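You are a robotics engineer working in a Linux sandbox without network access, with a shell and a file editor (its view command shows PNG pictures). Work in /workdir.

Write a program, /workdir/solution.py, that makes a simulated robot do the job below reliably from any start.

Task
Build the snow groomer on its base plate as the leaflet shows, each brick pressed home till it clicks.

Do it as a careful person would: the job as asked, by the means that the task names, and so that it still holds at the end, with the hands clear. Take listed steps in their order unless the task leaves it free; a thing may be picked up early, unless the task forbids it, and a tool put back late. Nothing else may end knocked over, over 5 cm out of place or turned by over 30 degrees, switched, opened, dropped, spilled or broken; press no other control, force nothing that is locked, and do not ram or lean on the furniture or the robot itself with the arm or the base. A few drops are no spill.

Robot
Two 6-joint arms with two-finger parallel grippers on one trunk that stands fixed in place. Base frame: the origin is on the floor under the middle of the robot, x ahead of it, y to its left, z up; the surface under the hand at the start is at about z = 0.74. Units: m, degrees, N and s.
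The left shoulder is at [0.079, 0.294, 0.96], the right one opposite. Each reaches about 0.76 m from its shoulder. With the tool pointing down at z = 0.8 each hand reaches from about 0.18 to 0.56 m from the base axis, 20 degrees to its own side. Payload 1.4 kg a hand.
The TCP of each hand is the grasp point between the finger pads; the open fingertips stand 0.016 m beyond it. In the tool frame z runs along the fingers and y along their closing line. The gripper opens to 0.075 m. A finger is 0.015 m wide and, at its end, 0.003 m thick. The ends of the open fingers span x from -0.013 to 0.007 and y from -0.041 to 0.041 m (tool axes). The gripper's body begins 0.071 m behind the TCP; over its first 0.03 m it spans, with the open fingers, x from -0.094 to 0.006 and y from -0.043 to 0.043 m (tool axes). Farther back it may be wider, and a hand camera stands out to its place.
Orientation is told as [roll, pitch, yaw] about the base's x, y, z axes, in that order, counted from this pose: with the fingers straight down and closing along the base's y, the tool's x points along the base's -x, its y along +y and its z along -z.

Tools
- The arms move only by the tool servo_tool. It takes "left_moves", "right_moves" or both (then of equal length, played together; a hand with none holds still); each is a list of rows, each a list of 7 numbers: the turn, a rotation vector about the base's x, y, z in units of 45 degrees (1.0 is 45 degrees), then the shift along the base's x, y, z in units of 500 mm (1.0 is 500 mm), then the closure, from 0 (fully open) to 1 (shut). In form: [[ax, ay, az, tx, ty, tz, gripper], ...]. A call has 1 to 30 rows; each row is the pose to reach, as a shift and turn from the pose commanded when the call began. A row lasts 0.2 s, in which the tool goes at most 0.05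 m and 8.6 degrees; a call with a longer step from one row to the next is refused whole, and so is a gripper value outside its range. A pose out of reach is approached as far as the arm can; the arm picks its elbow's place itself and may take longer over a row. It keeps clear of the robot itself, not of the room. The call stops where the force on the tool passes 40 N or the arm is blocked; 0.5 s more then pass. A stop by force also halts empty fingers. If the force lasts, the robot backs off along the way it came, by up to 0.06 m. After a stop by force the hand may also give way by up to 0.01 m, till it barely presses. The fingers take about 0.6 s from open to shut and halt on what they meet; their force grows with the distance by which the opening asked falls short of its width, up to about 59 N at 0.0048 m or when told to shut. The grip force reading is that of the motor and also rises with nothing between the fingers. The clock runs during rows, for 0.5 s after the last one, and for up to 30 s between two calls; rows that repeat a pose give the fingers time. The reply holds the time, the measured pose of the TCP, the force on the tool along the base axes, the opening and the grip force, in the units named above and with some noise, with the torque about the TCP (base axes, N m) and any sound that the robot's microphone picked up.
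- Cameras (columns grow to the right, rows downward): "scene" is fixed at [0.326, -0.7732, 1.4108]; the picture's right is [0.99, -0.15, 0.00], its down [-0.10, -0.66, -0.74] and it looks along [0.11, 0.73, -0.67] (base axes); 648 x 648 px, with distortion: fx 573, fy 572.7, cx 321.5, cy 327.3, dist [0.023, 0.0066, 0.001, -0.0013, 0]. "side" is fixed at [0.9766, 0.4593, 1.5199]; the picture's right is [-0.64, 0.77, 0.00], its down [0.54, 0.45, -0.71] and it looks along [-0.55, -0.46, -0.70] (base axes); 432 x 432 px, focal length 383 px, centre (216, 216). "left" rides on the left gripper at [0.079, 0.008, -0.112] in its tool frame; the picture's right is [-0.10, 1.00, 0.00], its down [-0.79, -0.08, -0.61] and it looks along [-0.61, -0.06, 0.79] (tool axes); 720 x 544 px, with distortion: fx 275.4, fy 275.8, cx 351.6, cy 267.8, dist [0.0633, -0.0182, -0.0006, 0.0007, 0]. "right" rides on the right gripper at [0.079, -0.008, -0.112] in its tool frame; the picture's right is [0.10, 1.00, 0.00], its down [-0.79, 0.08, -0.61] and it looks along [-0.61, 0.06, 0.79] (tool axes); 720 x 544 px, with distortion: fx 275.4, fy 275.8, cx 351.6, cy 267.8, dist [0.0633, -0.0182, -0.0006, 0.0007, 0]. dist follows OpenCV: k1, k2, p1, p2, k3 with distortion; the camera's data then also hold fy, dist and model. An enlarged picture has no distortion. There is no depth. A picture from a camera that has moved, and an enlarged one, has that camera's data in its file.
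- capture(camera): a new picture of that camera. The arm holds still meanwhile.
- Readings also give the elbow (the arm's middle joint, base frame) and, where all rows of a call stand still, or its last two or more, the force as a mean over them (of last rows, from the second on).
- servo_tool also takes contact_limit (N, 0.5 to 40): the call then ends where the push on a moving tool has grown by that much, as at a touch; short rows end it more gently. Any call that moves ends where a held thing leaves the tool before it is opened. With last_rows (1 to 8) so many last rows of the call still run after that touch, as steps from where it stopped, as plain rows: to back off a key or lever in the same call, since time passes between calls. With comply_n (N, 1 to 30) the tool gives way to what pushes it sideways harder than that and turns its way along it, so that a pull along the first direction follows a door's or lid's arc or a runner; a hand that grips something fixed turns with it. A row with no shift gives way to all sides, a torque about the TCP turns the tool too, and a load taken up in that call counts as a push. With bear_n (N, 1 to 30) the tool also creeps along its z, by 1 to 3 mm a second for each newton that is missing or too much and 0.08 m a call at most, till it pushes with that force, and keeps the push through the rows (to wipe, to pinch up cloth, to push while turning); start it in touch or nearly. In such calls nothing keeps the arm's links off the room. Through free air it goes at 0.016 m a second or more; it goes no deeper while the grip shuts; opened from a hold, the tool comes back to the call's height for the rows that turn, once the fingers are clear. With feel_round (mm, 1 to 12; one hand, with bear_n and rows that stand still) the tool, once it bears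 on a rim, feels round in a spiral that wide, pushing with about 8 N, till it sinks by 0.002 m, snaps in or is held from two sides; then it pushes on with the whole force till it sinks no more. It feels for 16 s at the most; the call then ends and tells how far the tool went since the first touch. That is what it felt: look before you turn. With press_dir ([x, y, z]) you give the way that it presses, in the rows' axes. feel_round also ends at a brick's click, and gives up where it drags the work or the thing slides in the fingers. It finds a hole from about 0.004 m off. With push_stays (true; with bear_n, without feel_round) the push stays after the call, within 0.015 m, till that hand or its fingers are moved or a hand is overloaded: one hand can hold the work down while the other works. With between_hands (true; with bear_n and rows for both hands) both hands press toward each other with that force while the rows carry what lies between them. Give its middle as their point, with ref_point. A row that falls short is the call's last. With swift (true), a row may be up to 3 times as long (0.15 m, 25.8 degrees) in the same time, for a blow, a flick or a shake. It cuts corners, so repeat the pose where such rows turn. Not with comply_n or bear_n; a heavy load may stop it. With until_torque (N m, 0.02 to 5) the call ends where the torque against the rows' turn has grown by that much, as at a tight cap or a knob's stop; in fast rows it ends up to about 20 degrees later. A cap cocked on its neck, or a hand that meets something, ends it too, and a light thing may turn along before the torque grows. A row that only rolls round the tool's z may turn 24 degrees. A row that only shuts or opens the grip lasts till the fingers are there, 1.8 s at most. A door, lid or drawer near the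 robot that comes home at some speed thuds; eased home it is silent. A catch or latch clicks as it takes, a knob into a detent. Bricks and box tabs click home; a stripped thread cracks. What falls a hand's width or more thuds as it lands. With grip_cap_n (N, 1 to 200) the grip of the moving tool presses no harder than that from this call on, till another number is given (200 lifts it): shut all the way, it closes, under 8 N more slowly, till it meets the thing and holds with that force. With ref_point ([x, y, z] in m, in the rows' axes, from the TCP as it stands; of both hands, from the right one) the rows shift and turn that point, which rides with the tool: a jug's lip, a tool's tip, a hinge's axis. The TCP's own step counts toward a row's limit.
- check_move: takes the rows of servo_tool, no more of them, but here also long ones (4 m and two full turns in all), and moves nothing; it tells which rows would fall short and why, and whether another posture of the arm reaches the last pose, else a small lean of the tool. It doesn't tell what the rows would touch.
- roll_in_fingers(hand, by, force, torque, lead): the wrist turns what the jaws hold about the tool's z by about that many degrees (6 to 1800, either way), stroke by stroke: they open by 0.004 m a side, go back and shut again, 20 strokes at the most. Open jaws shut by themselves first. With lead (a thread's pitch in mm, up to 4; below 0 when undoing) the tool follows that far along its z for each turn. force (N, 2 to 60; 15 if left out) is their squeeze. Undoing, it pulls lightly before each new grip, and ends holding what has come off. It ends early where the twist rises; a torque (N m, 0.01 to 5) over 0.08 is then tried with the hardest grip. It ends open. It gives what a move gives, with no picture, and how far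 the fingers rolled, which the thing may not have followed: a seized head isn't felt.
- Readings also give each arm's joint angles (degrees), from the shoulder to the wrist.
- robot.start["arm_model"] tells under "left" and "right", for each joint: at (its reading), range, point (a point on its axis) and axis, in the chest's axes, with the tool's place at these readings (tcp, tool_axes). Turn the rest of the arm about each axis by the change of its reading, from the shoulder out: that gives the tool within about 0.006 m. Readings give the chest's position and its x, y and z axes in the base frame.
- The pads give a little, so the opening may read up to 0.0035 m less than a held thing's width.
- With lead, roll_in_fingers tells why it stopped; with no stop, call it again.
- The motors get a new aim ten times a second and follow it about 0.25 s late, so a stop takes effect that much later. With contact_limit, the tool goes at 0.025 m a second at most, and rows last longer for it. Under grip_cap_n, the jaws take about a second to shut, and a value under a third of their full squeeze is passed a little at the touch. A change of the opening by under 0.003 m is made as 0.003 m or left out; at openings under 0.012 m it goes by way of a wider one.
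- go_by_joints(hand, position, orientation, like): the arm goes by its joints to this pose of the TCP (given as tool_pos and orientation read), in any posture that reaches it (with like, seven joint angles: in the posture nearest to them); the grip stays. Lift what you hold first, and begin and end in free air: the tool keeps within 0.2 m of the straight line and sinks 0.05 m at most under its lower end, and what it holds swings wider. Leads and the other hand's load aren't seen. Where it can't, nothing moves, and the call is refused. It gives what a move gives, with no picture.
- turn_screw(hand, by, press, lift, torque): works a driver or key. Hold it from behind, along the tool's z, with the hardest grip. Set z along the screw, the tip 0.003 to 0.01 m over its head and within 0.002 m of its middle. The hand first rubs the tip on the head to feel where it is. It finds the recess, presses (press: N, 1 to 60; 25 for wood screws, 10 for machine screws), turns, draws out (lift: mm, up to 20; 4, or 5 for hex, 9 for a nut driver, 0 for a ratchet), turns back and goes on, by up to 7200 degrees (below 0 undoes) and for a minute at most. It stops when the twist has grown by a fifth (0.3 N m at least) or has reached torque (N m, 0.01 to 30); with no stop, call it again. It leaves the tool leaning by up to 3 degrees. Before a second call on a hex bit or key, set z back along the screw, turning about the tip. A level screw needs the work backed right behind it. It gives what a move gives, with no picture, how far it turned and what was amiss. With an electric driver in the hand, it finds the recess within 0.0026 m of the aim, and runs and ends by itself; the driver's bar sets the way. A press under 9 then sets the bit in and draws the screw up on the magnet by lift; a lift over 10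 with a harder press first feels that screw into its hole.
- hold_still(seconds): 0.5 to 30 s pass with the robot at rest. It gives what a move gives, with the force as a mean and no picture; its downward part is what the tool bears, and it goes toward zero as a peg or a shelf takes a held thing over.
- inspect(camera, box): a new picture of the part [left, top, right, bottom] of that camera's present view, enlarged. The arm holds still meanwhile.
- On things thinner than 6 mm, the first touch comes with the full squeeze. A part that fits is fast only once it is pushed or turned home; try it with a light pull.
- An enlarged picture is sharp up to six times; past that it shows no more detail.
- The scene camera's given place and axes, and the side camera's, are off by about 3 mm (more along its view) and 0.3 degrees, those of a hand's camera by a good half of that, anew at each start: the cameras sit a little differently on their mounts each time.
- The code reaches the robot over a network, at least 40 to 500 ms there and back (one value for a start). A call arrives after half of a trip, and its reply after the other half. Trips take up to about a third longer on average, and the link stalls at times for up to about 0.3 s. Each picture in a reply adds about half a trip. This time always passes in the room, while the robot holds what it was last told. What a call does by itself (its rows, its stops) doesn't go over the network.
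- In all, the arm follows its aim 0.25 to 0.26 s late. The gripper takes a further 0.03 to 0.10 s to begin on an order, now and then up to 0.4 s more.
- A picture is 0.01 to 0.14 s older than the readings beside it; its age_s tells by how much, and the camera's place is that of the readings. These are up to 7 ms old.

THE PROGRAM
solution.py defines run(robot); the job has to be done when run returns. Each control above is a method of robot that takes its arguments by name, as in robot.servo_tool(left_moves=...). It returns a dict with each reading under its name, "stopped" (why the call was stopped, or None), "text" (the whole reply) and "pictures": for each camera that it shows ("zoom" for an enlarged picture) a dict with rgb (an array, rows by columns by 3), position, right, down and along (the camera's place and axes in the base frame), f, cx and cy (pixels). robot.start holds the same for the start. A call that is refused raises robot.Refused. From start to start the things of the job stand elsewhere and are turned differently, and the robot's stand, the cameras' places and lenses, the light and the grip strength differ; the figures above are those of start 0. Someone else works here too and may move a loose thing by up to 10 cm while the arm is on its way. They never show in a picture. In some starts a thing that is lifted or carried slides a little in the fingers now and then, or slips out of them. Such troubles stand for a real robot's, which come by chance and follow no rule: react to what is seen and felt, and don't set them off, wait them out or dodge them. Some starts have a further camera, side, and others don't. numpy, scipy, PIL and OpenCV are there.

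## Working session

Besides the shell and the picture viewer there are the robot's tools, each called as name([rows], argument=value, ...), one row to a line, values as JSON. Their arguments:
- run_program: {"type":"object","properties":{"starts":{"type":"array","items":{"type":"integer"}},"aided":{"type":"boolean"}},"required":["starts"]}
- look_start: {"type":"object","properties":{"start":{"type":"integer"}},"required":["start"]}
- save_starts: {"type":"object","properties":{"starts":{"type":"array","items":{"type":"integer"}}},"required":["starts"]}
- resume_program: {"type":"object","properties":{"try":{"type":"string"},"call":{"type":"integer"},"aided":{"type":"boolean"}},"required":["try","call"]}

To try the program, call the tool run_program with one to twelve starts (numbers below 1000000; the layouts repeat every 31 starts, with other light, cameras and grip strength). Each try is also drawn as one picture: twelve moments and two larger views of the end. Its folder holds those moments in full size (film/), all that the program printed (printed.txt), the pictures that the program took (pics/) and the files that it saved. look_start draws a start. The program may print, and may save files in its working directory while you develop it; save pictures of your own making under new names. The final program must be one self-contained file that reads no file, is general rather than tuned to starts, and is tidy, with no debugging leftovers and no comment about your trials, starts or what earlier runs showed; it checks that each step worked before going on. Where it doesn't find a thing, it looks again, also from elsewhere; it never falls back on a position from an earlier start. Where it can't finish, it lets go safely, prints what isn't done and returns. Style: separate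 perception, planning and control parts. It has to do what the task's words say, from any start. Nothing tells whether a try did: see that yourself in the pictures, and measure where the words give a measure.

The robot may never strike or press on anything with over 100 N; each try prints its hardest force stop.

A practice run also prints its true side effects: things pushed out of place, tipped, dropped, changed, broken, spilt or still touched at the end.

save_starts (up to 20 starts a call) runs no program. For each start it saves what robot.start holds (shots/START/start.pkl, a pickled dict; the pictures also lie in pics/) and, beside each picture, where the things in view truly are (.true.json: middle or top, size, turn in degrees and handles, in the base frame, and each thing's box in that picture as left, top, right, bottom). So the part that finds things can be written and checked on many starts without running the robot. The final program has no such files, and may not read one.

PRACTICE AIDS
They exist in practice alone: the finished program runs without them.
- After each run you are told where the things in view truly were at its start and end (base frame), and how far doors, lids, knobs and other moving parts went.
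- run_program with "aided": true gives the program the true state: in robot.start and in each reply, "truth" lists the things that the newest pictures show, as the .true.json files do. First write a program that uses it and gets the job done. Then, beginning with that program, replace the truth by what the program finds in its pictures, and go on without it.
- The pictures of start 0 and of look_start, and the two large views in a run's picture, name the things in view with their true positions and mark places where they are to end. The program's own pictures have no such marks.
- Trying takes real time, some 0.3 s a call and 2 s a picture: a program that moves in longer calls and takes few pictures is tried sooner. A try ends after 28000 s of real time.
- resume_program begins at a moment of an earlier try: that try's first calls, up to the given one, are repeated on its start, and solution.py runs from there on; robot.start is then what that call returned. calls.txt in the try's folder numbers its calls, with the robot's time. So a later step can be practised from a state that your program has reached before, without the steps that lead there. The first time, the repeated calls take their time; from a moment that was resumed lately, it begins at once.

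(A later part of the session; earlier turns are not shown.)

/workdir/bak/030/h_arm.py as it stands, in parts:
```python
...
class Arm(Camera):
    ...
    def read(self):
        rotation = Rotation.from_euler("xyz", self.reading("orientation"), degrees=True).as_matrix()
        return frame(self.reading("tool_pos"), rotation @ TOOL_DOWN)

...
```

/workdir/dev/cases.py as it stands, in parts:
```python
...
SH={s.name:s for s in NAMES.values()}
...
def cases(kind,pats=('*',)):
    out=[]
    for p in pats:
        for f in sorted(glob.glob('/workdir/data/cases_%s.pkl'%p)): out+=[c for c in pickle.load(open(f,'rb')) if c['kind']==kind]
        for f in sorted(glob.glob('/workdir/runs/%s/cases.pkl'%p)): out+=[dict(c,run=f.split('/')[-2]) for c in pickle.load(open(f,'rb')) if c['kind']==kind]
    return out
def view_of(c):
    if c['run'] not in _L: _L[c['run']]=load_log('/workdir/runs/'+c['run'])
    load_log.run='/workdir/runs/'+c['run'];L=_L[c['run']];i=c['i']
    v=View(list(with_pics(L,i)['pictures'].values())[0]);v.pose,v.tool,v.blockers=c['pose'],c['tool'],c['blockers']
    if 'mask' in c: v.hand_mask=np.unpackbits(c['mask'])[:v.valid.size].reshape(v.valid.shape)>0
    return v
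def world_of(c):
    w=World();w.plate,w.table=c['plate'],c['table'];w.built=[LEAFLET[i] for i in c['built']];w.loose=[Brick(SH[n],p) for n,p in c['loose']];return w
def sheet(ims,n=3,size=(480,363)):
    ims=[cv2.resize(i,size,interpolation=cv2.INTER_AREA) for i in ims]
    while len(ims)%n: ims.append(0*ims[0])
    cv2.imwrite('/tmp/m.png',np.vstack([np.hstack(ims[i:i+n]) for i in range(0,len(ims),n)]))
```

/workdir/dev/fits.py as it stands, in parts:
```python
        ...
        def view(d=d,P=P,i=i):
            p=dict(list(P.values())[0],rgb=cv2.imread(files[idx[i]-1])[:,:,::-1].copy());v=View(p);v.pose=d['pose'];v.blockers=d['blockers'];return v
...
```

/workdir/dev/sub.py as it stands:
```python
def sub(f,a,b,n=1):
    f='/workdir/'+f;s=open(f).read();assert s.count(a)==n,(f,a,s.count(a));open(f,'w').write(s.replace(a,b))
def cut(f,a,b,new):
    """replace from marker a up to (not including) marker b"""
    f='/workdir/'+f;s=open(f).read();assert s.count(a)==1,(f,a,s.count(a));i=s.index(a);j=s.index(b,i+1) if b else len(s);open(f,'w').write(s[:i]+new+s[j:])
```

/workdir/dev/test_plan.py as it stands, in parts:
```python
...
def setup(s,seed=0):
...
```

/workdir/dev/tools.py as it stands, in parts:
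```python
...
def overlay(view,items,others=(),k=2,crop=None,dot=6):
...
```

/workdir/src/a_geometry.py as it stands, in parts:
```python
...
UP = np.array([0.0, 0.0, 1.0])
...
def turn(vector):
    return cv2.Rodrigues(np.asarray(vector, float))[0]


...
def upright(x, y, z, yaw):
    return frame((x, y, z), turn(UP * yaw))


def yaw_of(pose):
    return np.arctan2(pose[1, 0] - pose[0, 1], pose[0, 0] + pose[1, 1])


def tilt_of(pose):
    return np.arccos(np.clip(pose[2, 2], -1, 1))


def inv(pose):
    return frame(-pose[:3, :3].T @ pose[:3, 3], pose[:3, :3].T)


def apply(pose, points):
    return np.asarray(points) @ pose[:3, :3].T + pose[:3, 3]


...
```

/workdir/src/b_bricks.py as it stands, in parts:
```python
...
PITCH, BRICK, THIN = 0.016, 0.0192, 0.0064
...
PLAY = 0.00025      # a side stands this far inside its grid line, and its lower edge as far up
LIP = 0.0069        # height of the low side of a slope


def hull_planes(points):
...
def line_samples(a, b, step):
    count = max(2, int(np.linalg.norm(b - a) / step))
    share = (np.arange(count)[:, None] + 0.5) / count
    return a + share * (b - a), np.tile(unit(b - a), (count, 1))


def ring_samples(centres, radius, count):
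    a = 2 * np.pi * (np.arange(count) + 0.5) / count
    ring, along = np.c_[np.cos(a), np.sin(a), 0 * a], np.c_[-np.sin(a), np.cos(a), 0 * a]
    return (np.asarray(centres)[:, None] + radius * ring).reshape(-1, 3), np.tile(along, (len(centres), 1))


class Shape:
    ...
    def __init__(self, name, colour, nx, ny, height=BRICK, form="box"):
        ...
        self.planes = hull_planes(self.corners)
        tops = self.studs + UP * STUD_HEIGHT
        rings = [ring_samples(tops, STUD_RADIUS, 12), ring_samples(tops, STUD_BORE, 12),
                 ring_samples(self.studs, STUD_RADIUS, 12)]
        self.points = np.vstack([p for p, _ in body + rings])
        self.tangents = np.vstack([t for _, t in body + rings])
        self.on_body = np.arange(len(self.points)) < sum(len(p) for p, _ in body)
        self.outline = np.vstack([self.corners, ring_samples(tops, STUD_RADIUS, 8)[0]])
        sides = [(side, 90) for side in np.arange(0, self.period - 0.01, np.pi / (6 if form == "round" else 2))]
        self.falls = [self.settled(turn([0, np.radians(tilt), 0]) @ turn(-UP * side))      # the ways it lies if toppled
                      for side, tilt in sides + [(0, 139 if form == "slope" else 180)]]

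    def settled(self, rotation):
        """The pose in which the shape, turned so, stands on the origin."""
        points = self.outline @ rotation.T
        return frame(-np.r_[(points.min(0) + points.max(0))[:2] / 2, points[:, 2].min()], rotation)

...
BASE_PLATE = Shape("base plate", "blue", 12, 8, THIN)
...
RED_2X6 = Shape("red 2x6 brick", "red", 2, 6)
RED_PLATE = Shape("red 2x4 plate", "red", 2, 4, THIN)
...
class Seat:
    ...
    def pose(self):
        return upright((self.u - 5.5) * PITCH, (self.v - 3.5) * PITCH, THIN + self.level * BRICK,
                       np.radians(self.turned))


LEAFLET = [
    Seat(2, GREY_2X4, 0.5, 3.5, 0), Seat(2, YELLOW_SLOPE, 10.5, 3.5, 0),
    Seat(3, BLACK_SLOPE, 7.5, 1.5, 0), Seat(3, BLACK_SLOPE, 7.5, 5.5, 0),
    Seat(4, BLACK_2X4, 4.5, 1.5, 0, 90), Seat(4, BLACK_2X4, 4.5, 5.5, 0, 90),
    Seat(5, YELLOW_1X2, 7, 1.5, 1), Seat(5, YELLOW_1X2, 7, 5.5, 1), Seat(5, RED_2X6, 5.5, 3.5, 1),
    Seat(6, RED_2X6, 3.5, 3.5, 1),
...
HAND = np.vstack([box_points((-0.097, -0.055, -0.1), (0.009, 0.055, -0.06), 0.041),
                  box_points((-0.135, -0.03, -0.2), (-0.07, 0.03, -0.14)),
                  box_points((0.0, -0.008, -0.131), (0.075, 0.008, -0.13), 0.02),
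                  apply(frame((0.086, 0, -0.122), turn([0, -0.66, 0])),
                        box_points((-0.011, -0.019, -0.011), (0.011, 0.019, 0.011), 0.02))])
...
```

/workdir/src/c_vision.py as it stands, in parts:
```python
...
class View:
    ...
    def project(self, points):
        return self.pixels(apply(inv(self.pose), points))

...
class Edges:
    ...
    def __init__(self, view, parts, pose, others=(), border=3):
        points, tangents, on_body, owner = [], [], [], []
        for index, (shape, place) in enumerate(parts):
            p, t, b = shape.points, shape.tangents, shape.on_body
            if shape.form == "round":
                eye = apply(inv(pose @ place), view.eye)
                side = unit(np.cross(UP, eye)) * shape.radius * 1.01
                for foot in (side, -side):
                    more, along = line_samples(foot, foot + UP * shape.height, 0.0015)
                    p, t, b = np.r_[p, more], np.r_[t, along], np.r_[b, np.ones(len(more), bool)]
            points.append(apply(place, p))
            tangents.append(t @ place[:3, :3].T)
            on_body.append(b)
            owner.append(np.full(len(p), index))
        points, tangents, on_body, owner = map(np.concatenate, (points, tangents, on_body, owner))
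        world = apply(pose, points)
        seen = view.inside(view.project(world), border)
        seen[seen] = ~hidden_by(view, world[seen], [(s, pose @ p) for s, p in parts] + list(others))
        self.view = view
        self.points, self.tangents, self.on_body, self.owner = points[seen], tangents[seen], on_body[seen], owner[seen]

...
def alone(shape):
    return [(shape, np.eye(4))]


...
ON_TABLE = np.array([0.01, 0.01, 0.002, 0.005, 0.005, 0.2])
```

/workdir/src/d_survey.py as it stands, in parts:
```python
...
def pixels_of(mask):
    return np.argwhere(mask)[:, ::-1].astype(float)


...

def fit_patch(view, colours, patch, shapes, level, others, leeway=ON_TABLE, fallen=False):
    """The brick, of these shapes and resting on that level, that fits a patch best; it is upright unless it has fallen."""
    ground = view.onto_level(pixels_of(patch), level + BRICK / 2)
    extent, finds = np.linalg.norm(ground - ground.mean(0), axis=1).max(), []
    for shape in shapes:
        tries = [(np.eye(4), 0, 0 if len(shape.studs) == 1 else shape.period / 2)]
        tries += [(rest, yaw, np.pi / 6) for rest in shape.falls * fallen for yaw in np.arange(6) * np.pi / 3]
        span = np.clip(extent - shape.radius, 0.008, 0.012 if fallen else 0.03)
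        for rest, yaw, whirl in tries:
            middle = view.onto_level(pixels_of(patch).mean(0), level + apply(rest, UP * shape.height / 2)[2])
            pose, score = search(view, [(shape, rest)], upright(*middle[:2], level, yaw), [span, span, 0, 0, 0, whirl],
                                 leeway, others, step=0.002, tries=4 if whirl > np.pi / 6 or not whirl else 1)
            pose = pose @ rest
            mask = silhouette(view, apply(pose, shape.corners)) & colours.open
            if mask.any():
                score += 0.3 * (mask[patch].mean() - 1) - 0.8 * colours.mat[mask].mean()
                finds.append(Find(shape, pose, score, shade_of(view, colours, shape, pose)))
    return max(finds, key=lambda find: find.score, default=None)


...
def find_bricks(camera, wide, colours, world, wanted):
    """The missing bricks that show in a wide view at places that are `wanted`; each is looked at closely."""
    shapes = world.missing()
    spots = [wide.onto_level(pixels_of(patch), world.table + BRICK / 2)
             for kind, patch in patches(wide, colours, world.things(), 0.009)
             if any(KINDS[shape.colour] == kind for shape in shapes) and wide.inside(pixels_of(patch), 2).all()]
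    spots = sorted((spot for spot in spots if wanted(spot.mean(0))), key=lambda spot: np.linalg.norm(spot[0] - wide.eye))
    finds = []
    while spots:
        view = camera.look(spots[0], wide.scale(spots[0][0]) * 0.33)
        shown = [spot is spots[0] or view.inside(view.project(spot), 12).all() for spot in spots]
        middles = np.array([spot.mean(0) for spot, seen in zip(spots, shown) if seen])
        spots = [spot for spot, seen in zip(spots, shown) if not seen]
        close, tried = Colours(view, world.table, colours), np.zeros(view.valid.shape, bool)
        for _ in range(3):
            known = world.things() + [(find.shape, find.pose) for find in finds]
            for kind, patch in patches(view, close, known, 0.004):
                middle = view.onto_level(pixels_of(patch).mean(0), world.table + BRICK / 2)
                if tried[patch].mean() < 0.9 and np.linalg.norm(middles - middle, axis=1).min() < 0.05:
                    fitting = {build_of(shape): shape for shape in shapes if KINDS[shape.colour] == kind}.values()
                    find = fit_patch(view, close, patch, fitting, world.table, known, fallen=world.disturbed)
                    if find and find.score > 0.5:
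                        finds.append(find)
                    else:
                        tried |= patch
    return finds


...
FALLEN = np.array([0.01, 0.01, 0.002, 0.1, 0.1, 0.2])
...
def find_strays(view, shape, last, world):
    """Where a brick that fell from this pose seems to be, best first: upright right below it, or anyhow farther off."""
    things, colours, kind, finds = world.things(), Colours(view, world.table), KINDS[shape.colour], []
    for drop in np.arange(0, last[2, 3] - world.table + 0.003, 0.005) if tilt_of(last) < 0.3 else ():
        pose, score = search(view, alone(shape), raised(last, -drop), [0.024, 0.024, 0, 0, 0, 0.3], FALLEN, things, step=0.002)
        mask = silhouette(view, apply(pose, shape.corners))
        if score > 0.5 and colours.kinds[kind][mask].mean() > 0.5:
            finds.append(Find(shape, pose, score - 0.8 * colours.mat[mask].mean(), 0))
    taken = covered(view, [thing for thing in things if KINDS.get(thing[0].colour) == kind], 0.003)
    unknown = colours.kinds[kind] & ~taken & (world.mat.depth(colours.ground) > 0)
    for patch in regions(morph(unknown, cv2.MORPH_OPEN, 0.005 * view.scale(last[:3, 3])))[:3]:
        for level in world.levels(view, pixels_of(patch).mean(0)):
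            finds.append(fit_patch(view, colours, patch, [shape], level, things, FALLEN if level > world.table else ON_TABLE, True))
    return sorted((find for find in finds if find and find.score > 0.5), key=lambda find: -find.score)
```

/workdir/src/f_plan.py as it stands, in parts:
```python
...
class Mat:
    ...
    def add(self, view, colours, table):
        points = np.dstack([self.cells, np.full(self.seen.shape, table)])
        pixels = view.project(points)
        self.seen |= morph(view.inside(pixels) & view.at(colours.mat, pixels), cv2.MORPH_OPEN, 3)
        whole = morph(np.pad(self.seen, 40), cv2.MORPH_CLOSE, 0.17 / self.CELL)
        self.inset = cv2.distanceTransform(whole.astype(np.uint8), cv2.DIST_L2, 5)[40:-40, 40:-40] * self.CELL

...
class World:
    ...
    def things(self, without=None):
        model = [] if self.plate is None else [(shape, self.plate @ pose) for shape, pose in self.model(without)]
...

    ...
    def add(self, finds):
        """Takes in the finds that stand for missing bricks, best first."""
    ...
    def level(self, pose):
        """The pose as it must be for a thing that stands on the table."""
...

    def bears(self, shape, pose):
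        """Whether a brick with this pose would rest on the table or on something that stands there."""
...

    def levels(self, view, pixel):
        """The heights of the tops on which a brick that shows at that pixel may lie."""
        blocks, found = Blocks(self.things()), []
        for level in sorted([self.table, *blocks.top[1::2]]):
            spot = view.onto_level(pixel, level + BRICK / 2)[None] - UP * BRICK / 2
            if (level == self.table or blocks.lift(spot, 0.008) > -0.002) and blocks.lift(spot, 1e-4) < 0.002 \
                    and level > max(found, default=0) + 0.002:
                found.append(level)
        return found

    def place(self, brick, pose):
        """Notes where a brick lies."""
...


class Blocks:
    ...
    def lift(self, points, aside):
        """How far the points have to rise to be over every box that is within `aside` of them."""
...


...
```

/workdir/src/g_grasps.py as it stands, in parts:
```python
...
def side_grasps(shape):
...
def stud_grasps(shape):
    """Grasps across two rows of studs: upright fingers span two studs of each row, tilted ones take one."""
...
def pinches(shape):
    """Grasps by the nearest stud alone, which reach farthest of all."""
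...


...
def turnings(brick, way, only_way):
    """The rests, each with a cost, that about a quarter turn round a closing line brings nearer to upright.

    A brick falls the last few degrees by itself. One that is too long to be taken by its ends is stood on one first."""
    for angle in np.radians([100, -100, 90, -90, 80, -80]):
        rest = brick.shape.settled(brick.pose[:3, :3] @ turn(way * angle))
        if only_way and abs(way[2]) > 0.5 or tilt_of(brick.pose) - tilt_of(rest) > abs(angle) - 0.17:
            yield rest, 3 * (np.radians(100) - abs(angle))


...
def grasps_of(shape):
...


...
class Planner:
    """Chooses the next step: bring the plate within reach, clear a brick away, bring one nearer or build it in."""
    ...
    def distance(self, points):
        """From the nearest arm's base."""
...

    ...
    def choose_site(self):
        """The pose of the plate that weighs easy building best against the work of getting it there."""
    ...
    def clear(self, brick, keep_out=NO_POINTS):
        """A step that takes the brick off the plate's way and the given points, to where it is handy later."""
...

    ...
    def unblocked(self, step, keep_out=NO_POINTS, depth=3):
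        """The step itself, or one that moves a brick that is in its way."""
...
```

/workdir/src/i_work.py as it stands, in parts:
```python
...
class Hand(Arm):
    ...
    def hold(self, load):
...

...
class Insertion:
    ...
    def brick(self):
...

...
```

```bash
cd /workdir && cat dev/load.py dev/tools.py | head -70; (timeout 500 python3 dev/test_plan.py 0 3 7 14 24 25 > /tmp/plan.txt 2>&1 &) ; cat > /tmp/g.py <<'E'
exec(open('/workdir/dev/load.py').read())
for sh in set(s.shape for s in LEAFLET)|{BASE_PLATE}:
    allg=([] if sh is BASE_PLATE else [*side_grasps(sh),*pinches(sh)])+list(stud_grasps(sh) if sh in (BASE_PLATE,RED_2X6,RED_PLATE) else ())
    hand=[g for g in allg if apply(g.approach,HAND)[:,2].min()>0.008]
    print(sh,len(allg),len(hand),len(grasps_of(sh)))
E
python3 /tmp/g.py
```

```text
import glob as _g
for _f in sorted(_g.glob('/workdir/src/*.py'))+['/workdir/dev/tools.py']:
    exec(compile(open(_f).read(),_f,'exec'))
np.set_printoptions(suppress=True,linewidth=200)
# dev-only helpers, appended to experiments
import pickle
NAMES={'light blue base plate':BASE_PLATE,'yellow two-by-four sloped brick':YELLOW_SLOPE,'grey two-by-four brick':GREY_2X4,'black two-by-two sloped brick':BLACK_SLOPE,'black two-by-four brick':BLACK_2X4,'red two-by-six brick':RED_2X6,'yellow one-by-two brick':YELLOW_1X2,'white two-by-four brick':WHITE_2X4,'red two-by-four sloped brick':RED_SLOPE,'red two-by-four building plate':RED_PLATE,'orange round brick':ORANGE_ROUND,'grey round brick':GREY_ROUND}
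def true_pose(t):
    s=NAMES[t['name']]
    yaw=np.radians(t['yaw'])+(0 if s.form=='slope' or s is BASE_PLATE else np.pi/2)
    return s,upright(*t['centre'][:2],t['foot_top_z'][0],yaw)
def overlay(view,items,others=(),k=2,crop=None,dot=6):
    im=cv2.resize(view.rgb[:,:,::-1],None,fx=k,fy=k,interpolation=cv2.INTER_CUBIC)
    im=(255*(im/255.)**.7).astype(np.uint8);allp=[]
    for i,(parts,pose) in enumerate(items):
        oth=list(others)+[(s,p2@p) for j,(pp,p2) in enumerate(items) if j!=i for s,p in pp]
        e=Edges(view,parts,pose,oth)
        u=(view.project(apply(pose,e.points))+.5)*k-.5;allp.append(u)
        for x in u: cv2.circle(im,tuple(np.round(x*8).astype(int)),dot,[(0,255,0),(255,0,255),(0,255,255)][i%3],-1,cv2.LINE_AA,3)
    if crop is not None and len(allp[-1]):
        c=allp[-1].mean(0).astype(int);im=cv2.getRectSubPix(im,crop,(float(c[0]),float(c[1])))
    return im
def fmt(T): return np.r_[T[:3,3]*1e3,np.degrees(rotvec(T))].round(2).tolist()
LOG=[]
_init=Link.__init__
def _start(self,robot):
    _init(self,robot);LOG.append(('start',{},dict(robot.start)))
Link.__init__=_start
_call=Link.call
def _logged(self,name,**a):
    r=_call(self,name,**a)
    extra=[x for x in r['text'].split('\n') if not x.startswith(('left_','right_','chest','time_s','right joints','left joints','taken','stops so far','stopped in')) and 'has an f, cx' not in x]
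    if extra or r['stopped']: print('   [%d]'%len(LOG),(r['stopped'] or '').split('hand): ')[-1].split('; the comm')[0],*extra)
    LOG.append((name,a,{k:v for k,v in r.items()}))
    return r
Link.call=_logged
def save_log(): pickle.dump(LOG,open('log.pkl','wb'))
def tool_pose(p,yaw,pitch=0,roll=0): return frame(p,Rotation.from_euler('xyz',[roll,pitch,yaw],degrees=True).as_matrix()@TOOL_DOWN)
def truths(link):
    t=link.readings['truth'];t=t['things'] if isinstance(t,dict) else t
    return [true_pose(x) for x in t]
grey round brick 696 672 672
white 2x4 brick 504 488 488
black 2x2 slope 281 273 273
grey 2x4 brick 504 488 488
yellow 2x4 slope 349 333 333
base plate 4020 4020 4020
red 2x6 brick 580 568 568
orange round brick 696 672 672
red 2x4 plate 480 416 416
red 2x4 slope 349 333 333
black 2x4 brick 504 488 488
yellow 1x2 brick 344 336 336
```

```bash
cd /workdir && cat > /tmp/s.py <<'E'
exec(open('/workdir/dev/load.py').read());exec(open('/workdir/dev/cases.py').read())
import time,sys
cs=cases('stray',sys.argv[1:]);ims=[]
for c in cs:
    try: v=view_of(c)
    except Exception as e: print(c['run'],'nopic',e);continue
    w=world_of(c);w.mat.inset[:]=1;sh=SH[c['shape']];t=time.process_time()
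    f=find_strays(v,sh,c['at'],w)
    print(c['run'],c['i'],sh,'%.1fs'%(time.process_time()-t),[('%.2f'%x.score,np.round(x.pose[:3,3]*1e3).tolist(),round(np.degrees(tilt_of(x.pose))),w.bears(sh,x.pose)) for x in f[:3]])
    ims.append(overlay(v,[(alone(sh),x.pose) for x in f[:1]],w.things(),k=1) if f else v.rgb[:,:,::-1].copy())
sheet(ims,3,(540,408))
E
ls runs | tail -30; python3 /tmp/s.py '03[0-3]_*' 025_start107; cat /tmp/plan.txt
```

```text
028_start7
029_start1
029_start3
029_start4
029_start5
030_start132
030_start133
030_start134
030_start135
030_start136
030_start137
030_start138
030_start139
031_start140
031_start141
031_start142
031_start143
031_start144
031_start145
031_start146
031_start147
032_start142
033_start149
033_start150
033_start151
033_start152
033_start153
033_start154
033_start155
033_start156
031_start142 982 grey round brick 2.9s []
031_start146 438 red 2x6 brick 7.6s [('0.87', [434.0, 365.0, 740.0], 0, np.True_), ('0.87', [434.0, 365.0, 740.0], 0, np.True_), ('0.86', [434.0, 365.0, 740.0], 0, np.True_)]
031_start147 398 black 2x4 brick 9.0s [('0.74', [396.0, -99.0, 742.0], 0, np.False_), ('0.74', [396.0, -99.0, 743.0], 0, np.False_), ('0.74', [396.0, -99.0, 743.0], 0, np.True_)]
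033_start149 292 yellow 1x2 brick 2.6s [('0.60', [389.0, -194.0, 757.0], 90, np.True_)]
025_start107 513 yellow 1x2 brick 5.4s [('0.59', [379.0, -246.0, 749.0], 90, np.True_)]
0 t 5/8 n 19 site r 0.44 moved 0.14 40 l0 DRAGr20s l35 [L0] [R0] [R0] r20 [R0] [L0] [L0] [L0] [L0] [R0] [L10S] [L0] [R0] [R10] [L0] [L0]
3 t 3/8 n 21 site r 0.42 moved 0.00 0 [L0] r30 [R0] [R0] [R0] [L20] r30 [R0] [R0] [R0] r30 [R0] l30s [R0S] l0 [R0] [R10] [R20] [R0] l0 [R0]
7 t 2/8 n 26 site r 0.46 moved 0.17 -84 r0 r20 DRAGr30s [L20] r45 [R0] [R0] [R10] r30 [R0] r40 [R0] [R0] l0 [R20] [R10] l10 r35 [R10S] [R10] [R0] [R20] l30 [R0] l0 [R0]
14 t 3/8 n 24 site r 0.46 moved 0.04 -39 DRAGr0s [L0] [R-10] [R0] [R10] r40 [R0] l45 [L20] l30 [R0] l30 [R0] r40s [R10] l50 r35 [R0S] [R20] [R0] [R0] [L20] l0 [R0]
```

View /tmp/m.png

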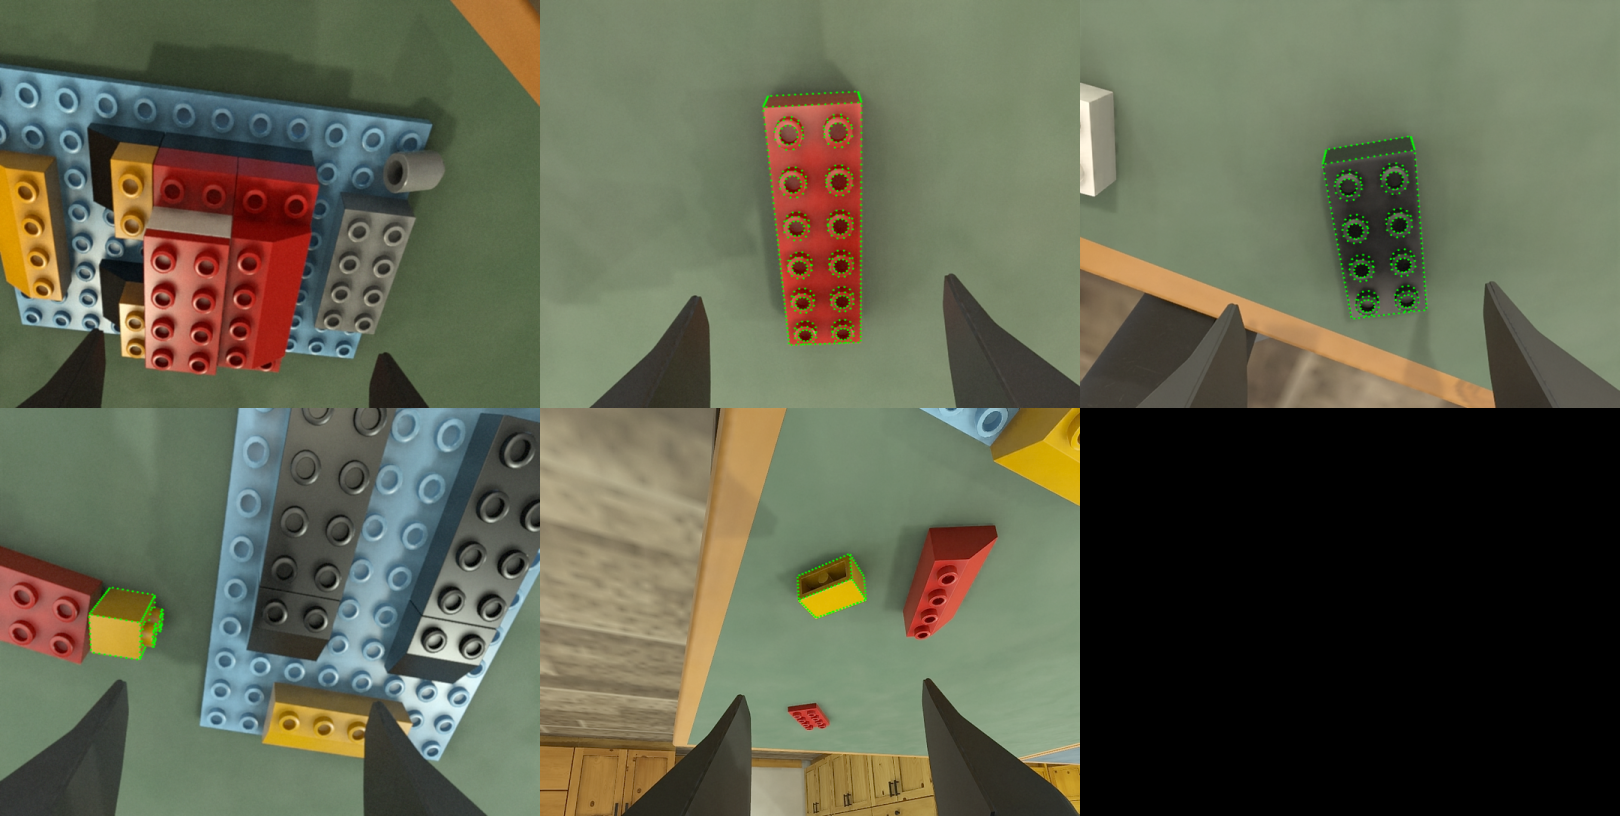

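```bash
cd /workdir && cat > /tmp/s2.py <<'E'
exec(open('/workdir/dev/load.py').read());exec(open('/workdir/dev/cases.py').read())
cs=cases('stray',['025_start107','031_start142']);ims=[]
for c in cs:
    v=view_of(c);w=world_of(c);w.mat.inset[:]=1;sh=SH[c['shape']]
    f=find_strays(v,sh,c['at'],w)
    if f: p=v.project(f[0].pose[:3,3])
    else: p=np.array([412,172])*720/540
    k=6
    im=cv2.resize(v.rgb[:,:,::-1],None,fx=k,fy=k,interpolation=cv2.INTER_CUBIC);im=(255*(im/255.)**.6).astype(np.uint8)
    if f:
        for inset,col in((0,(0,255,0)),(.002,(255,0,255)),(.003,(255,255,0))):
            hx,hy=sh.half-inset
            for q in v.project(apply(f[0].pose,[[hx,hy,0],[hx,-hy,0],[-hx,hy,0],[-hx,-hy,0]])): cv2.circle(im,tuple(((q+.5)*k).astype(int)),2,col,-1)
    ims.append(cv2.getRectSubPix(im,(700,700),tuple((p*k).astype(float))))
cv2.imwrite('/tmp/m.png',np.hstack(ims))
E
python3 /tmp/s2.py; cat /tmp/plan.txt | tail -2
```

```text
24 t 3/8 n 27 site r 0.47 moved 0.12 51 r20 r0 r0 DRAGr30s [L20] r60 [R0] [R0] [R0] [R20] r35 [R0] l0 [R0] l40 [R0] [R10] l50 [R-10S] l0 [R-10] [R0] [R0] l0 [R0] l0 [R0]
25 t 3/10 n 23 site r 0.42 moved 0.11 -27 r0 DRAGr10s [L0] [R10] r10 [R0] r30 [R0] [R0] [L20] [R0] l0 [R0] [R0] r40 [R0S] [R0] [R0] [R10] l40 [R0] l0 [R0]
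```

View /tmp/m.png

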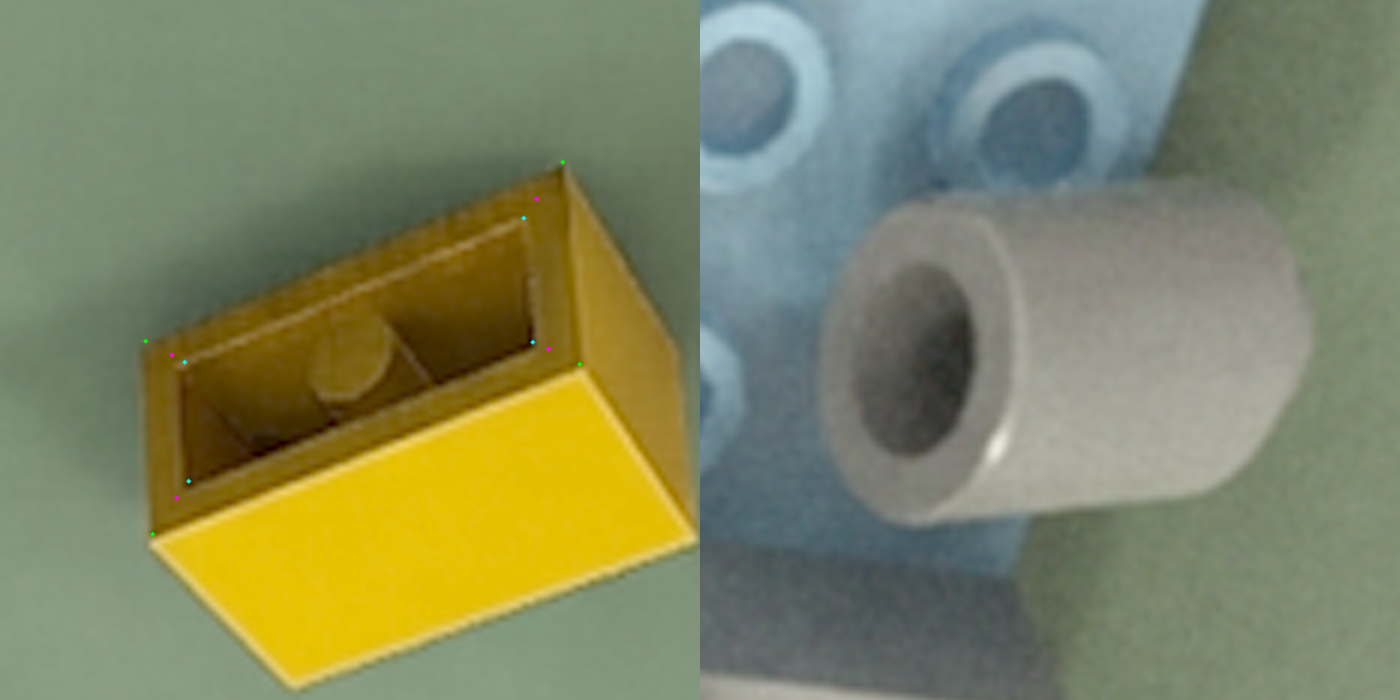

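```bash
cd /workdir
cat > /tmp/e.py <<'E'
exec(open('/workdir/dev/sub.py').read())
sub('b_bricks','''LIP = 0.0069        # height of the low side of a slope
''','''LIP = 0.0069        # height of the low side of a slope
WALL, SOCKET = 0.0029, 0.0048       # the thickness of a side, and the radius of the room for a stud within
''')
sub('b_bricks','''        sides = [(side, 90) for side in np.arange(0, self.period - 0.01, np.pi / (6 if form == "round" else 2))]
        self.falls = [self.settled(turn([0, np.radians(tilt), 0]) @ turn(-UP * side))      # the ways it lies if toppled
                      for side, tilt in sides + [(0, 139 if form == "slope" else 180)]]
''','''        self.sides = np.arange(0, self.period - 0.01, np.pi / (6 if form == "round" else 2))

    @functools.cached_property
    def underside(self):
        """The points and tangents of the edges that show from below: the inside of the walls, and pins or tubes."""
        inner = np.array([[-1, -1, 0], [1, -1, 0], [1, 1, 0], [-1, 1, 0]]) * np.r_[self.half - WALL, 0]
        edges = [line_samples(inner[i - 1], inner[i], 0.002) for i in range(4)]
        if self.form == "round":
            edges = [ring_samples([[0, 0, 0]], self.radius - WALL, 16)]
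        thin = self.half.min() < PITCH / 2
        tubes = [[x, y, 0] for x in np.arange(PITCH - PLAY - self.half[0], self.half[0] - 0.005, PITCH).tolist() or [0]
                 for y in np.arange(PITCH - PLAY - self.half[1], self.half[1] - 0.005, PITCH)]
        for radius in [PITCH / 2 - SOCKET] if thin else [SOCKET, PITCH / np.sqrt(2) - SOCKET]:
            edges += [ring_samples(tubes, radius, 12)] if tubes else []
        return [np.vstack(part) for part in zip(*edges)]

    def falls(self, leaning):
        """The poses in which it may lie on the origin once it has toppled; it may also be leaning on something."""
        ways = list(itertools.product(self.sides, (55, 90, 125) if leaning else (90,)))
        return [self.settled(turn([0, np.radians(tilt), 0]) @ turn(-UP * side))
                for side, tilt in ways + [(0, 139 if self.form == "slope" else 180)]]
''')
sub('c_vision','''            p, t, b = shape.points, shape.tangents, shape.on_body
            if shape.form == "round":
                eye = apply(inv(pose @ place), view.eye)
''','''            p, t, b = shape.points, shape.tangents, shape.on_body
            eye = apply(inv(pose @ place), view.eye)
            if eye[2] < 0:
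                more, along = shape.underside
                p, t, b = np.r_[p, more], np.r_[t, along], np.r_[b, np.zeros(len(more), bool)]
            if shape.form == "round":
''')
sub('d_survey','''def fit_patch(view, colours, patch, shapes, level, others, leeway=ON_TABLE, fallen=False):
    """The brick, of these shapes and resting on that level, that fits a patch best; it is upright unless it has fallen."""
''','''def fit_patch(view, colours, patch, shapes, level, others, fallen, leaning=False):
    """The brick, of these shapes and resting on that level, that fits a patch best; it is upright unless it has fallen."""
''')
sub('d_survey','''for rest in shape.falls * fallen for yaw''','''for rest in shape.falls(leaning) * fallen for yaw''')
sub('d_survey','''                                 leeway, others, step=0.002, tries=4''','''                                 FALLEN if leaning else ON_TABLE, others, step=0.002, tries=4''')
sub('d_survey','''world.table, known, fallen=world.disturbed)''','''world.table, known, world.disturbed)''')
sub('d_survey','''        for level in world.levels(view, pixels_of(patch).mean(0)):
            finds.append(fit_patch(view, colours, patch, [shape], level, things, FALLEN if level > world.table else ON_TABLE, True))
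''','''        for level, leaning in world.levels(view, pixels_of(patch).mean(0)):
            finds.append(fit_patch(view, colours, patch, [shape], level, things, True, leaning))
''')
sub('f_plan','''        """The heights of the tops on which a brick that shows at that pixel may lie."""
''','''        """The heights on which a brick that shows at that pixel may rest, and whether it may lean on something there."""
''')
sub('f_plan','''            if (level == self.table or blocks.lift(spot, 0.008) > -0.002) and blocks.lift(spot, 1e-4) < 0.002 \\
                    and level > max(found, default=0) + 0.002:
                found.append(level)
''','''            borne = level == self.table or blocks.lift(spot, 0.008) > -0.002
            if borne and blocks.lift(spot, 1e-4) < 0.012 and level > max(found, default=[0])[0] + 0.002:
                found.append((level, blocks.lift(spot, 0.025) > -0.002))
''')
sub('g_grasps','''    """The rests, each with a cost, that about a quarter turn round a closing line brings nearer to upright.

    A brick falls the last few degrees by itself. One that is too long to be taken by its ends is stood on one first."""
    for angle in np.radians([100, -100, 90, -90, 80, -80]):
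        rest = brick.shape.settled(brick.pose[:3, :3] @ turn(way * angle))
        if only_way and abs(way[2]) > 0.5 or tilt_of(brick.pose) - tilt_of(rest) > abs(angle) - 0.17:
            yield rest, 3 * (np.radians(100) - abs(angle))
''','''    """The rests, each with a cost, that a turn round a closing line brings upright or a quarter turn nearer to that.

    A brick falls the last few degrees by itself. One that is too long to be taken by its ends is stood on one first."""
    for angle in np.radians([40, 55, 70, 80, 90, 100]):
        for rest in (brick.shape.settled(brick.pose[:3, :3] @ turn(way * side * angle)) for side in (-1, 1)):
            nearer = only_way and abs(way[2]) > 0.5 or tilt_of(brick.pose) - tilt_of(rest) > angle - 0.17
            if tilt_of(rest) < 0.45 or nearer and angle > 1.3:
                yield rest, 6 * tilt_of(rest) if tilt_of(rest) < 0.45 else 3 * (np.radians(100) - angle)
''')
E
python3 /tmp/e.py; python3 /tmp/s.py '03[0-3]_*' 025_start107
```

```text
031_start142 982 grey round brick 2.9s []
031_start146 438 red 2x6 brick 7.8s [('0.87', [434.0, 365.0, 740.0], 0, np.True_), ('0.87', [434.0, 365.0, 740.0], 0, np.True_), ('0.86', [434.0, 365.0, 740.0], 0, np.True_)]
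031_start147 398 black 2x4 brick 9.4s [('0.74', [396.0, -99.0, 742.0], 0, np.False_), ('0.74', [396.0, -99.0, 743.0], 0, np.False_), ('0.74', [396.0, -99.0, 743.0], 0, np.True_)]
033_start149 292 yellow 1x2 brick 2.5s [('0.60', [389.0, -194.0, 757.0], 90, np.True_)]
025_start107 513 yellow 1x2 brick 5.4s [('0.59', [379.0, -246.0, 749.0], 90, np.True_)]Traceback (most recent call last):
  File "/tmp/e.py", line 2, in <module>
    sub('b_bricks','''LIP = 0.0069        # height of the low side of a slope
    ~~~^^^^^^^^^^^^^^^^^^^^^^^^^^^^^^^^^^^^^^^^^^^^^^^^^^^^^^^^^^^^^^^^^^^^^^
    ''','''LIP = 0.0069        # height of the low side of a slope
    ^^^^^^^^^^^^^^^^^^^^^^^^^^^^^^^^^^^^^^^^^^^^^^^^^^^^^^^^^^^^^^
    WALL, SOCKET = 0.0029, 0.0048       # the thickness of a side, and the radius of the room for a stud within
    ^^^^^^^^^^^^^^^^^^^^^^^^^^^^^^^^^^^^^^^^^^^^^^^^^^^^^^^^^^^^^^^^^^^^^^^^^^^^^^^^^^^^^^^^^^^^^^^^^^^^^^^^^^^
    ''')
    ^^^^
  File "<string>", line 2, in sub
FileNotFoundError: [Errno 2] No such file or directory: '/workdir/b_bricks'
```

View /tmp/m.png

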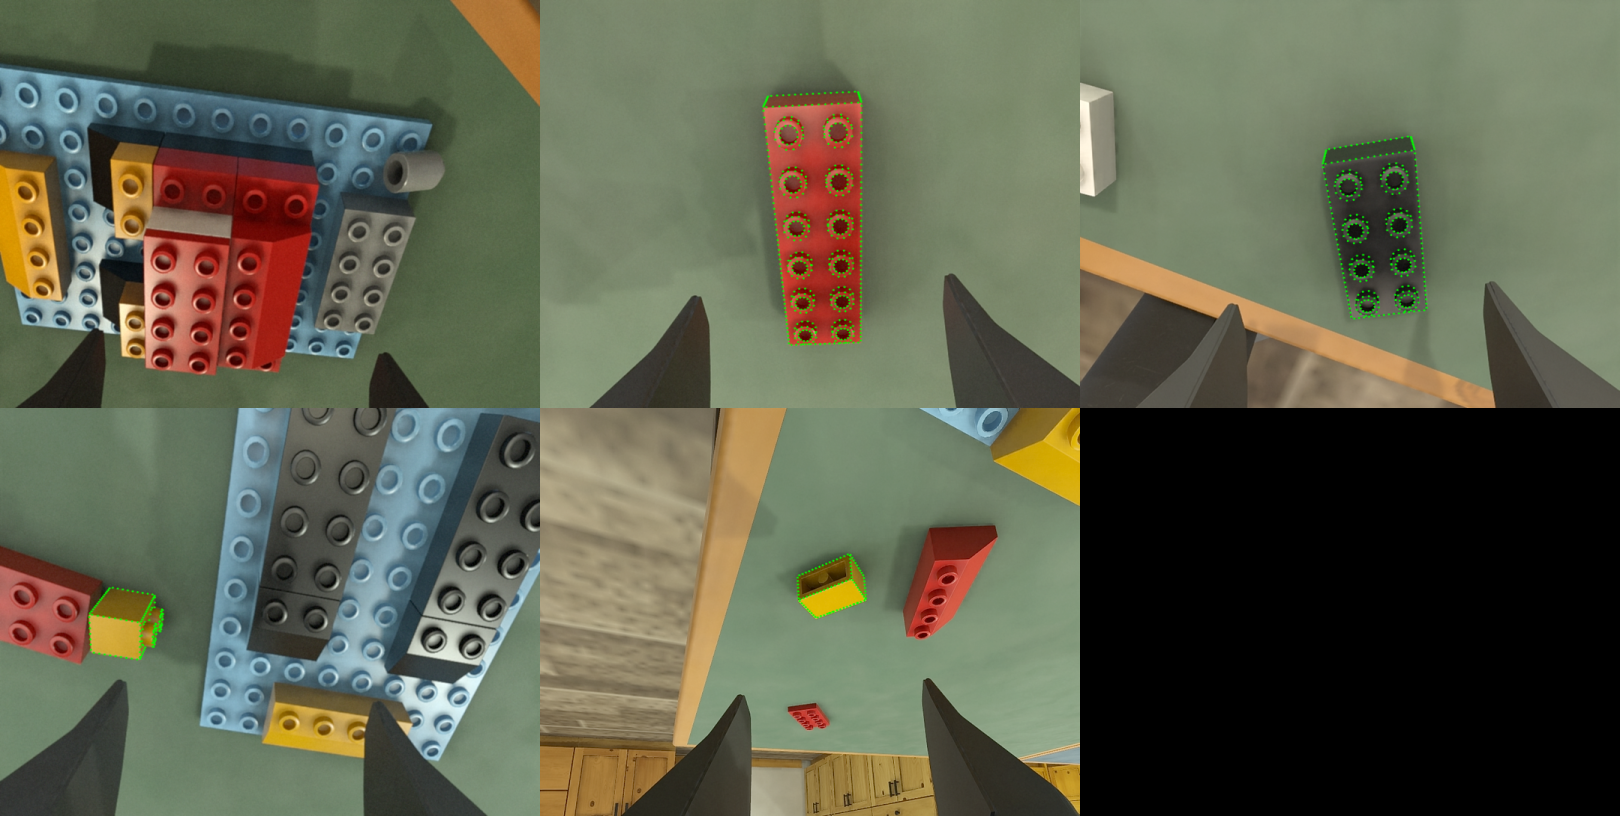

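```bash
cd /workdir && cat dev/sub.py; sed -i -E "s/^sub\('([a-z]_[a-z]+)'/sub('src\/\1.py'/" /tmp/e.py && python3 /tmp/e.py && python3 /tmp/s.py '03[0-3]_*' 025_start107
```

```text
def sub(f,a,b,n=1):
    f='/workdir/'+f;s=open(f).read();assert s.count(a)==n,(f,a,s.count(a));open(f,'w').write(s.replace(a,b))
def cut(f,a,b,new):
    """replace from marker a up to (not including) marker b"""
    f='/workdir/'+f;s=open(f).read();assert s.count(a)==1,(f,a,s.count(a));i=s.index(a);j=s.index(b,i+1) if b else len(s);open(f,'w').write(s[:i]+new+s[j:])
031_start142 982 grey round brick 6.5s [('0.72', [391.0, 10.0, 758.0], 115, np.True_), ('0.67', [389.0, 7.0, 765.0], 119, np.True_), ('0.51', [473.0, -91.0, 756.0], 77, np.False_)]
031_start146 438 red 2x6 brick 9.3s [('0.87', [434.0, 365.0, 740.0], 0, np.True_), ('0.87', [434.0, 365.0, 740.0], 0, np.True_), ('0.86', [434.0, 365.0, 740.0], 0, np.True_)]
031_start147 398 black 2x4 brick 11.0s [('0.74', [396.0, -99.0, 742.0], 0, np.False_), ('0.74', [396.0, -99.0, 743.0], 0, np.False_), ('0.74', [396.0, -99.0, 743.0], 0, np.True_)]
033_start149 292 yellow 1x2 brick 3.9s [('0.59', [389.0, -194.0, 757.0], 90, np.True_)]
025_start107 513 yellow 1x2 brick 5.7s [('0.77', [378.0, -246.0, 749.0], 90, np.True_)]
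```

```bash
cd /workdir && cat > dev/test_right.py <<'E'
import sys;args=sys.argv[1:];__name__='x'
exec(open('/workdir/dev/test_plan.py').read())
for s in map(int,args):
    arms,w=setup(s);P=Planner(arms,w);P.site=P.choose_site();rng=np.random.default_rng(s)
    seen=set()
    for b in list(w.loose):
        if b.shape in seen: continue
        seen.add(b.shape);p0=b.pose;out=[]
        for rest in b.shape.falls(False):
            w.place(b,p0@upright(0,0,0,rng.uniform(0,7))@rest);t=time.process_time();o=['%d'%round(np.degrees(tilt_of(b.pose)))];saved=[(x,x.pose) for x in w.loose if x is not b]
            for i in range(6):
                if not b.toppled: break
                st=P.unblocked(P.clear(b))
                if st is None: o.append('STUCK');break
                g=st.hold.grasp;tl=lambda T:round(np.degrees(np.arctan2(-T[2,0],-T[2,2])))
                o.append('%s%s%d>%d:%d'%('' if st.brick is b else '*',st.hold.arm.name[0],tl(st.brick.pose@g.pose),tl(st.goal@g.pose),round(np.degrees(tilt_of(st.goal)))))
                goal=st.goal
                if st.brick is b:
                    if tilt_of(goal)<.5: goal=w.level(goal)
                    else:
                        up=goal[2,:3];cand=[f@upright(0,0,0,k) for f in b.shape.falls(False) for k in np.arange(0,6.28,b.shape.period if b.shape.form!='round' else .1)]
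                        f=max(cand,key=lambda f:f[2,:3]@up);y=yaw_of(goal@inv(f));c=goal@inv(b.shape.settled(goal[:3,:3]))
                        goal=upright(*c[:2,3],w.table,y)@b.shape.settled(f[:3,:3])
                w.place(st.brick,goal)
            for x,p in saved: x.pose=p
            out.append(' '.join(o)+' (%.0fs)'%(time.process_time()-t))
        w.place(b,p0)
        print(s,b.shape.name.ljust(19),'r%.2f'%P.distance(p0[:3,3]),' | '.join(out),flush=True)
E
python3 dev/test_right.py 3 > /tmp/r1.txt 2>&1 & python3 dev/test_right.py 25 > /tmp/r2.txt 2>&1; wait; cat /tmp/r1.txt /tmp/r2.txt
```

```text
3 yellow 2x4 slope    r0.57 90 r-40>50:0 (1s) | 90 r45>45:90 r-27>53:10 (1s) | 90 r53>-37:0 (1s) | 90 r30>30:90 r-27>53:10 (1s) | 139 r-35>55:49 r-15>55:20 (1s)
3 grey 2x4 brick      r0.30 90 l45>-35:10 (1s) | 90 l45>-35:10 (1s) | 180 l-27>53:100 l-15>55:20 (4s)
3 black 2x2 slope     r0.38 90 r-15>55:20 (0s) | 90 r-27>53:10 (1s) | 90 r53>-37:0 (1s) | 90 r-27>53:10 (1s) | 139 r50>-30:59 r-40>50:0 (1s)
3 black 2x4 brick     r0.56 90 r30>30:90 r-40>50:0 (1s) | 90 r30>30:90 r-27>53:10 (1s) | 180 l50>-40:90 l-27>53:10 (2s)
3 red 2x6 brick       r0.57 90 l50>-40:90 r53>-37:0 (1s) | 90 l30>30:90 l-27>53:10 (1s) | 180 l50>-40:90 l-15>55:20 (1s)
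3 yellow 1x2 brick    r0.41 90 l53>-37:0 (1s) | 90 l53>-37:0 (1s) | 180 l-35>55:90 l-27>53:10 (4s)
3 white 2x4 brick     r0.27 90 l-27>53:10 (1s) | 90 l-27>53:10 (1s) | 180 l-35>55:90 l-15>55:20 (4s)
3 red 2x4 slope       r0.38 90 r-15>55:20 (0s) | 90 r-15>55:20 (0s) | 90 r-27>53:10 (1s) | 90 r45>-35:10 (1s) | 139 r-27>53:59 r-40>50:0 (1s)
3 red 2x4 plate       r0.52 90 r45>-35:10 (1s) | 90 r0>0:90 r-15>55:20 (1s) | 180 r53>-37:90 r-27>53:10 (3s)
3 orange round brick  r0.34 90 l45>-35:10 (2s) | 90 l-15>55:20 (2s) | 90 l-27>53:10 (2s) | 180 l-27>53:100 r53>-37:0 (8s)
3 grey round brick    r0.32 90 r-27>53:10 (2s) | 180 r-35>45:100 l-27>53:10 (10s)
25 yellow 2x4 slope    r0.50 90 r15>15:90 r-27>53:10 (1s) | 90 r15>15:90 r-27>53:10 (1s) | 90 r15>15:90 r-27>53:10 (1s) | 90 r-27>53:10 (0s) | 139 r15>15:139 r-35>55:49 r-40>50:0 (1s)
25 grey 2x4 brick      r0.29 90 l53>-37:0 (1s) | 90 l30>-40:20 (1s) | 180 l53>-37:90 l-40>50:0 (4s)
25 black 2x2 slope     r0.59 90 r30>30:90 r-27>53:10 (1s) | 90 r30>30:90 r-27>53:10 (1s) | 90 r45>45:90 r-15>55:20 (1s) | 90 r30>30:90 r-27>53:10 (1s) | 139 r45>-35:59 r-40>50:0 (1s)
25 black 2x4 brick     r0.46 90 r53>-37:0 (1s) | 90 r0>0:90 r-27>53:10 (1s) | 180 r53>-37:90 r-40>50:0 (2s)
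25 red 2x6 brick       r0.52 90 r45>-55:90 r-15>55:20 (1s) | 90 r53>-37:0 (0s) | 180 l30>-50:100 l-15>-15:90 l-15>55:20 (1s)
25 yellow 1x2 brick    r0.41 90 l30>-40:20 (1s) | 90 l45>-35:10 (1s) | 180 r53>-27:100 r-27>53:10 (3s)
25 white 2x4 brick     r0.40 90 l-40>50:0 (1s) | 90 r53>-37:0 (1s) | 180 l-40>60:80 r53>-37:0 (3s)
25 red 2x4 slope       r0.52 90 r53>-37:0 (1s) | 90 r45>-35:10 (1s) | 90 r15>15:90 r-27>53:10 (1s) | 90 r15>15:90 r-27>53:10 (1s) | 139 r45>-35:59 r-40>50:0 (1s)
25 red 2x4 plate       r0.35 90 r-27>53:10 (0s) | 90 r45>-35:10 (1s) | 180 r53>-47:80 r-27>53:10 (3s)
25 orange round brick  r0.31 90 l-15>55:20 (1s) | 90 l-15>55:20 (1s) | 90 l-15>55:20 (1s) | 180 r50>-30:100 r-40>50:0 (6s)
25 grey round brick    r0.59 90 l50>50:90 l-27>53:10 (2s) | 180 l53>-27:100 l-27>53:10 (5s)
```

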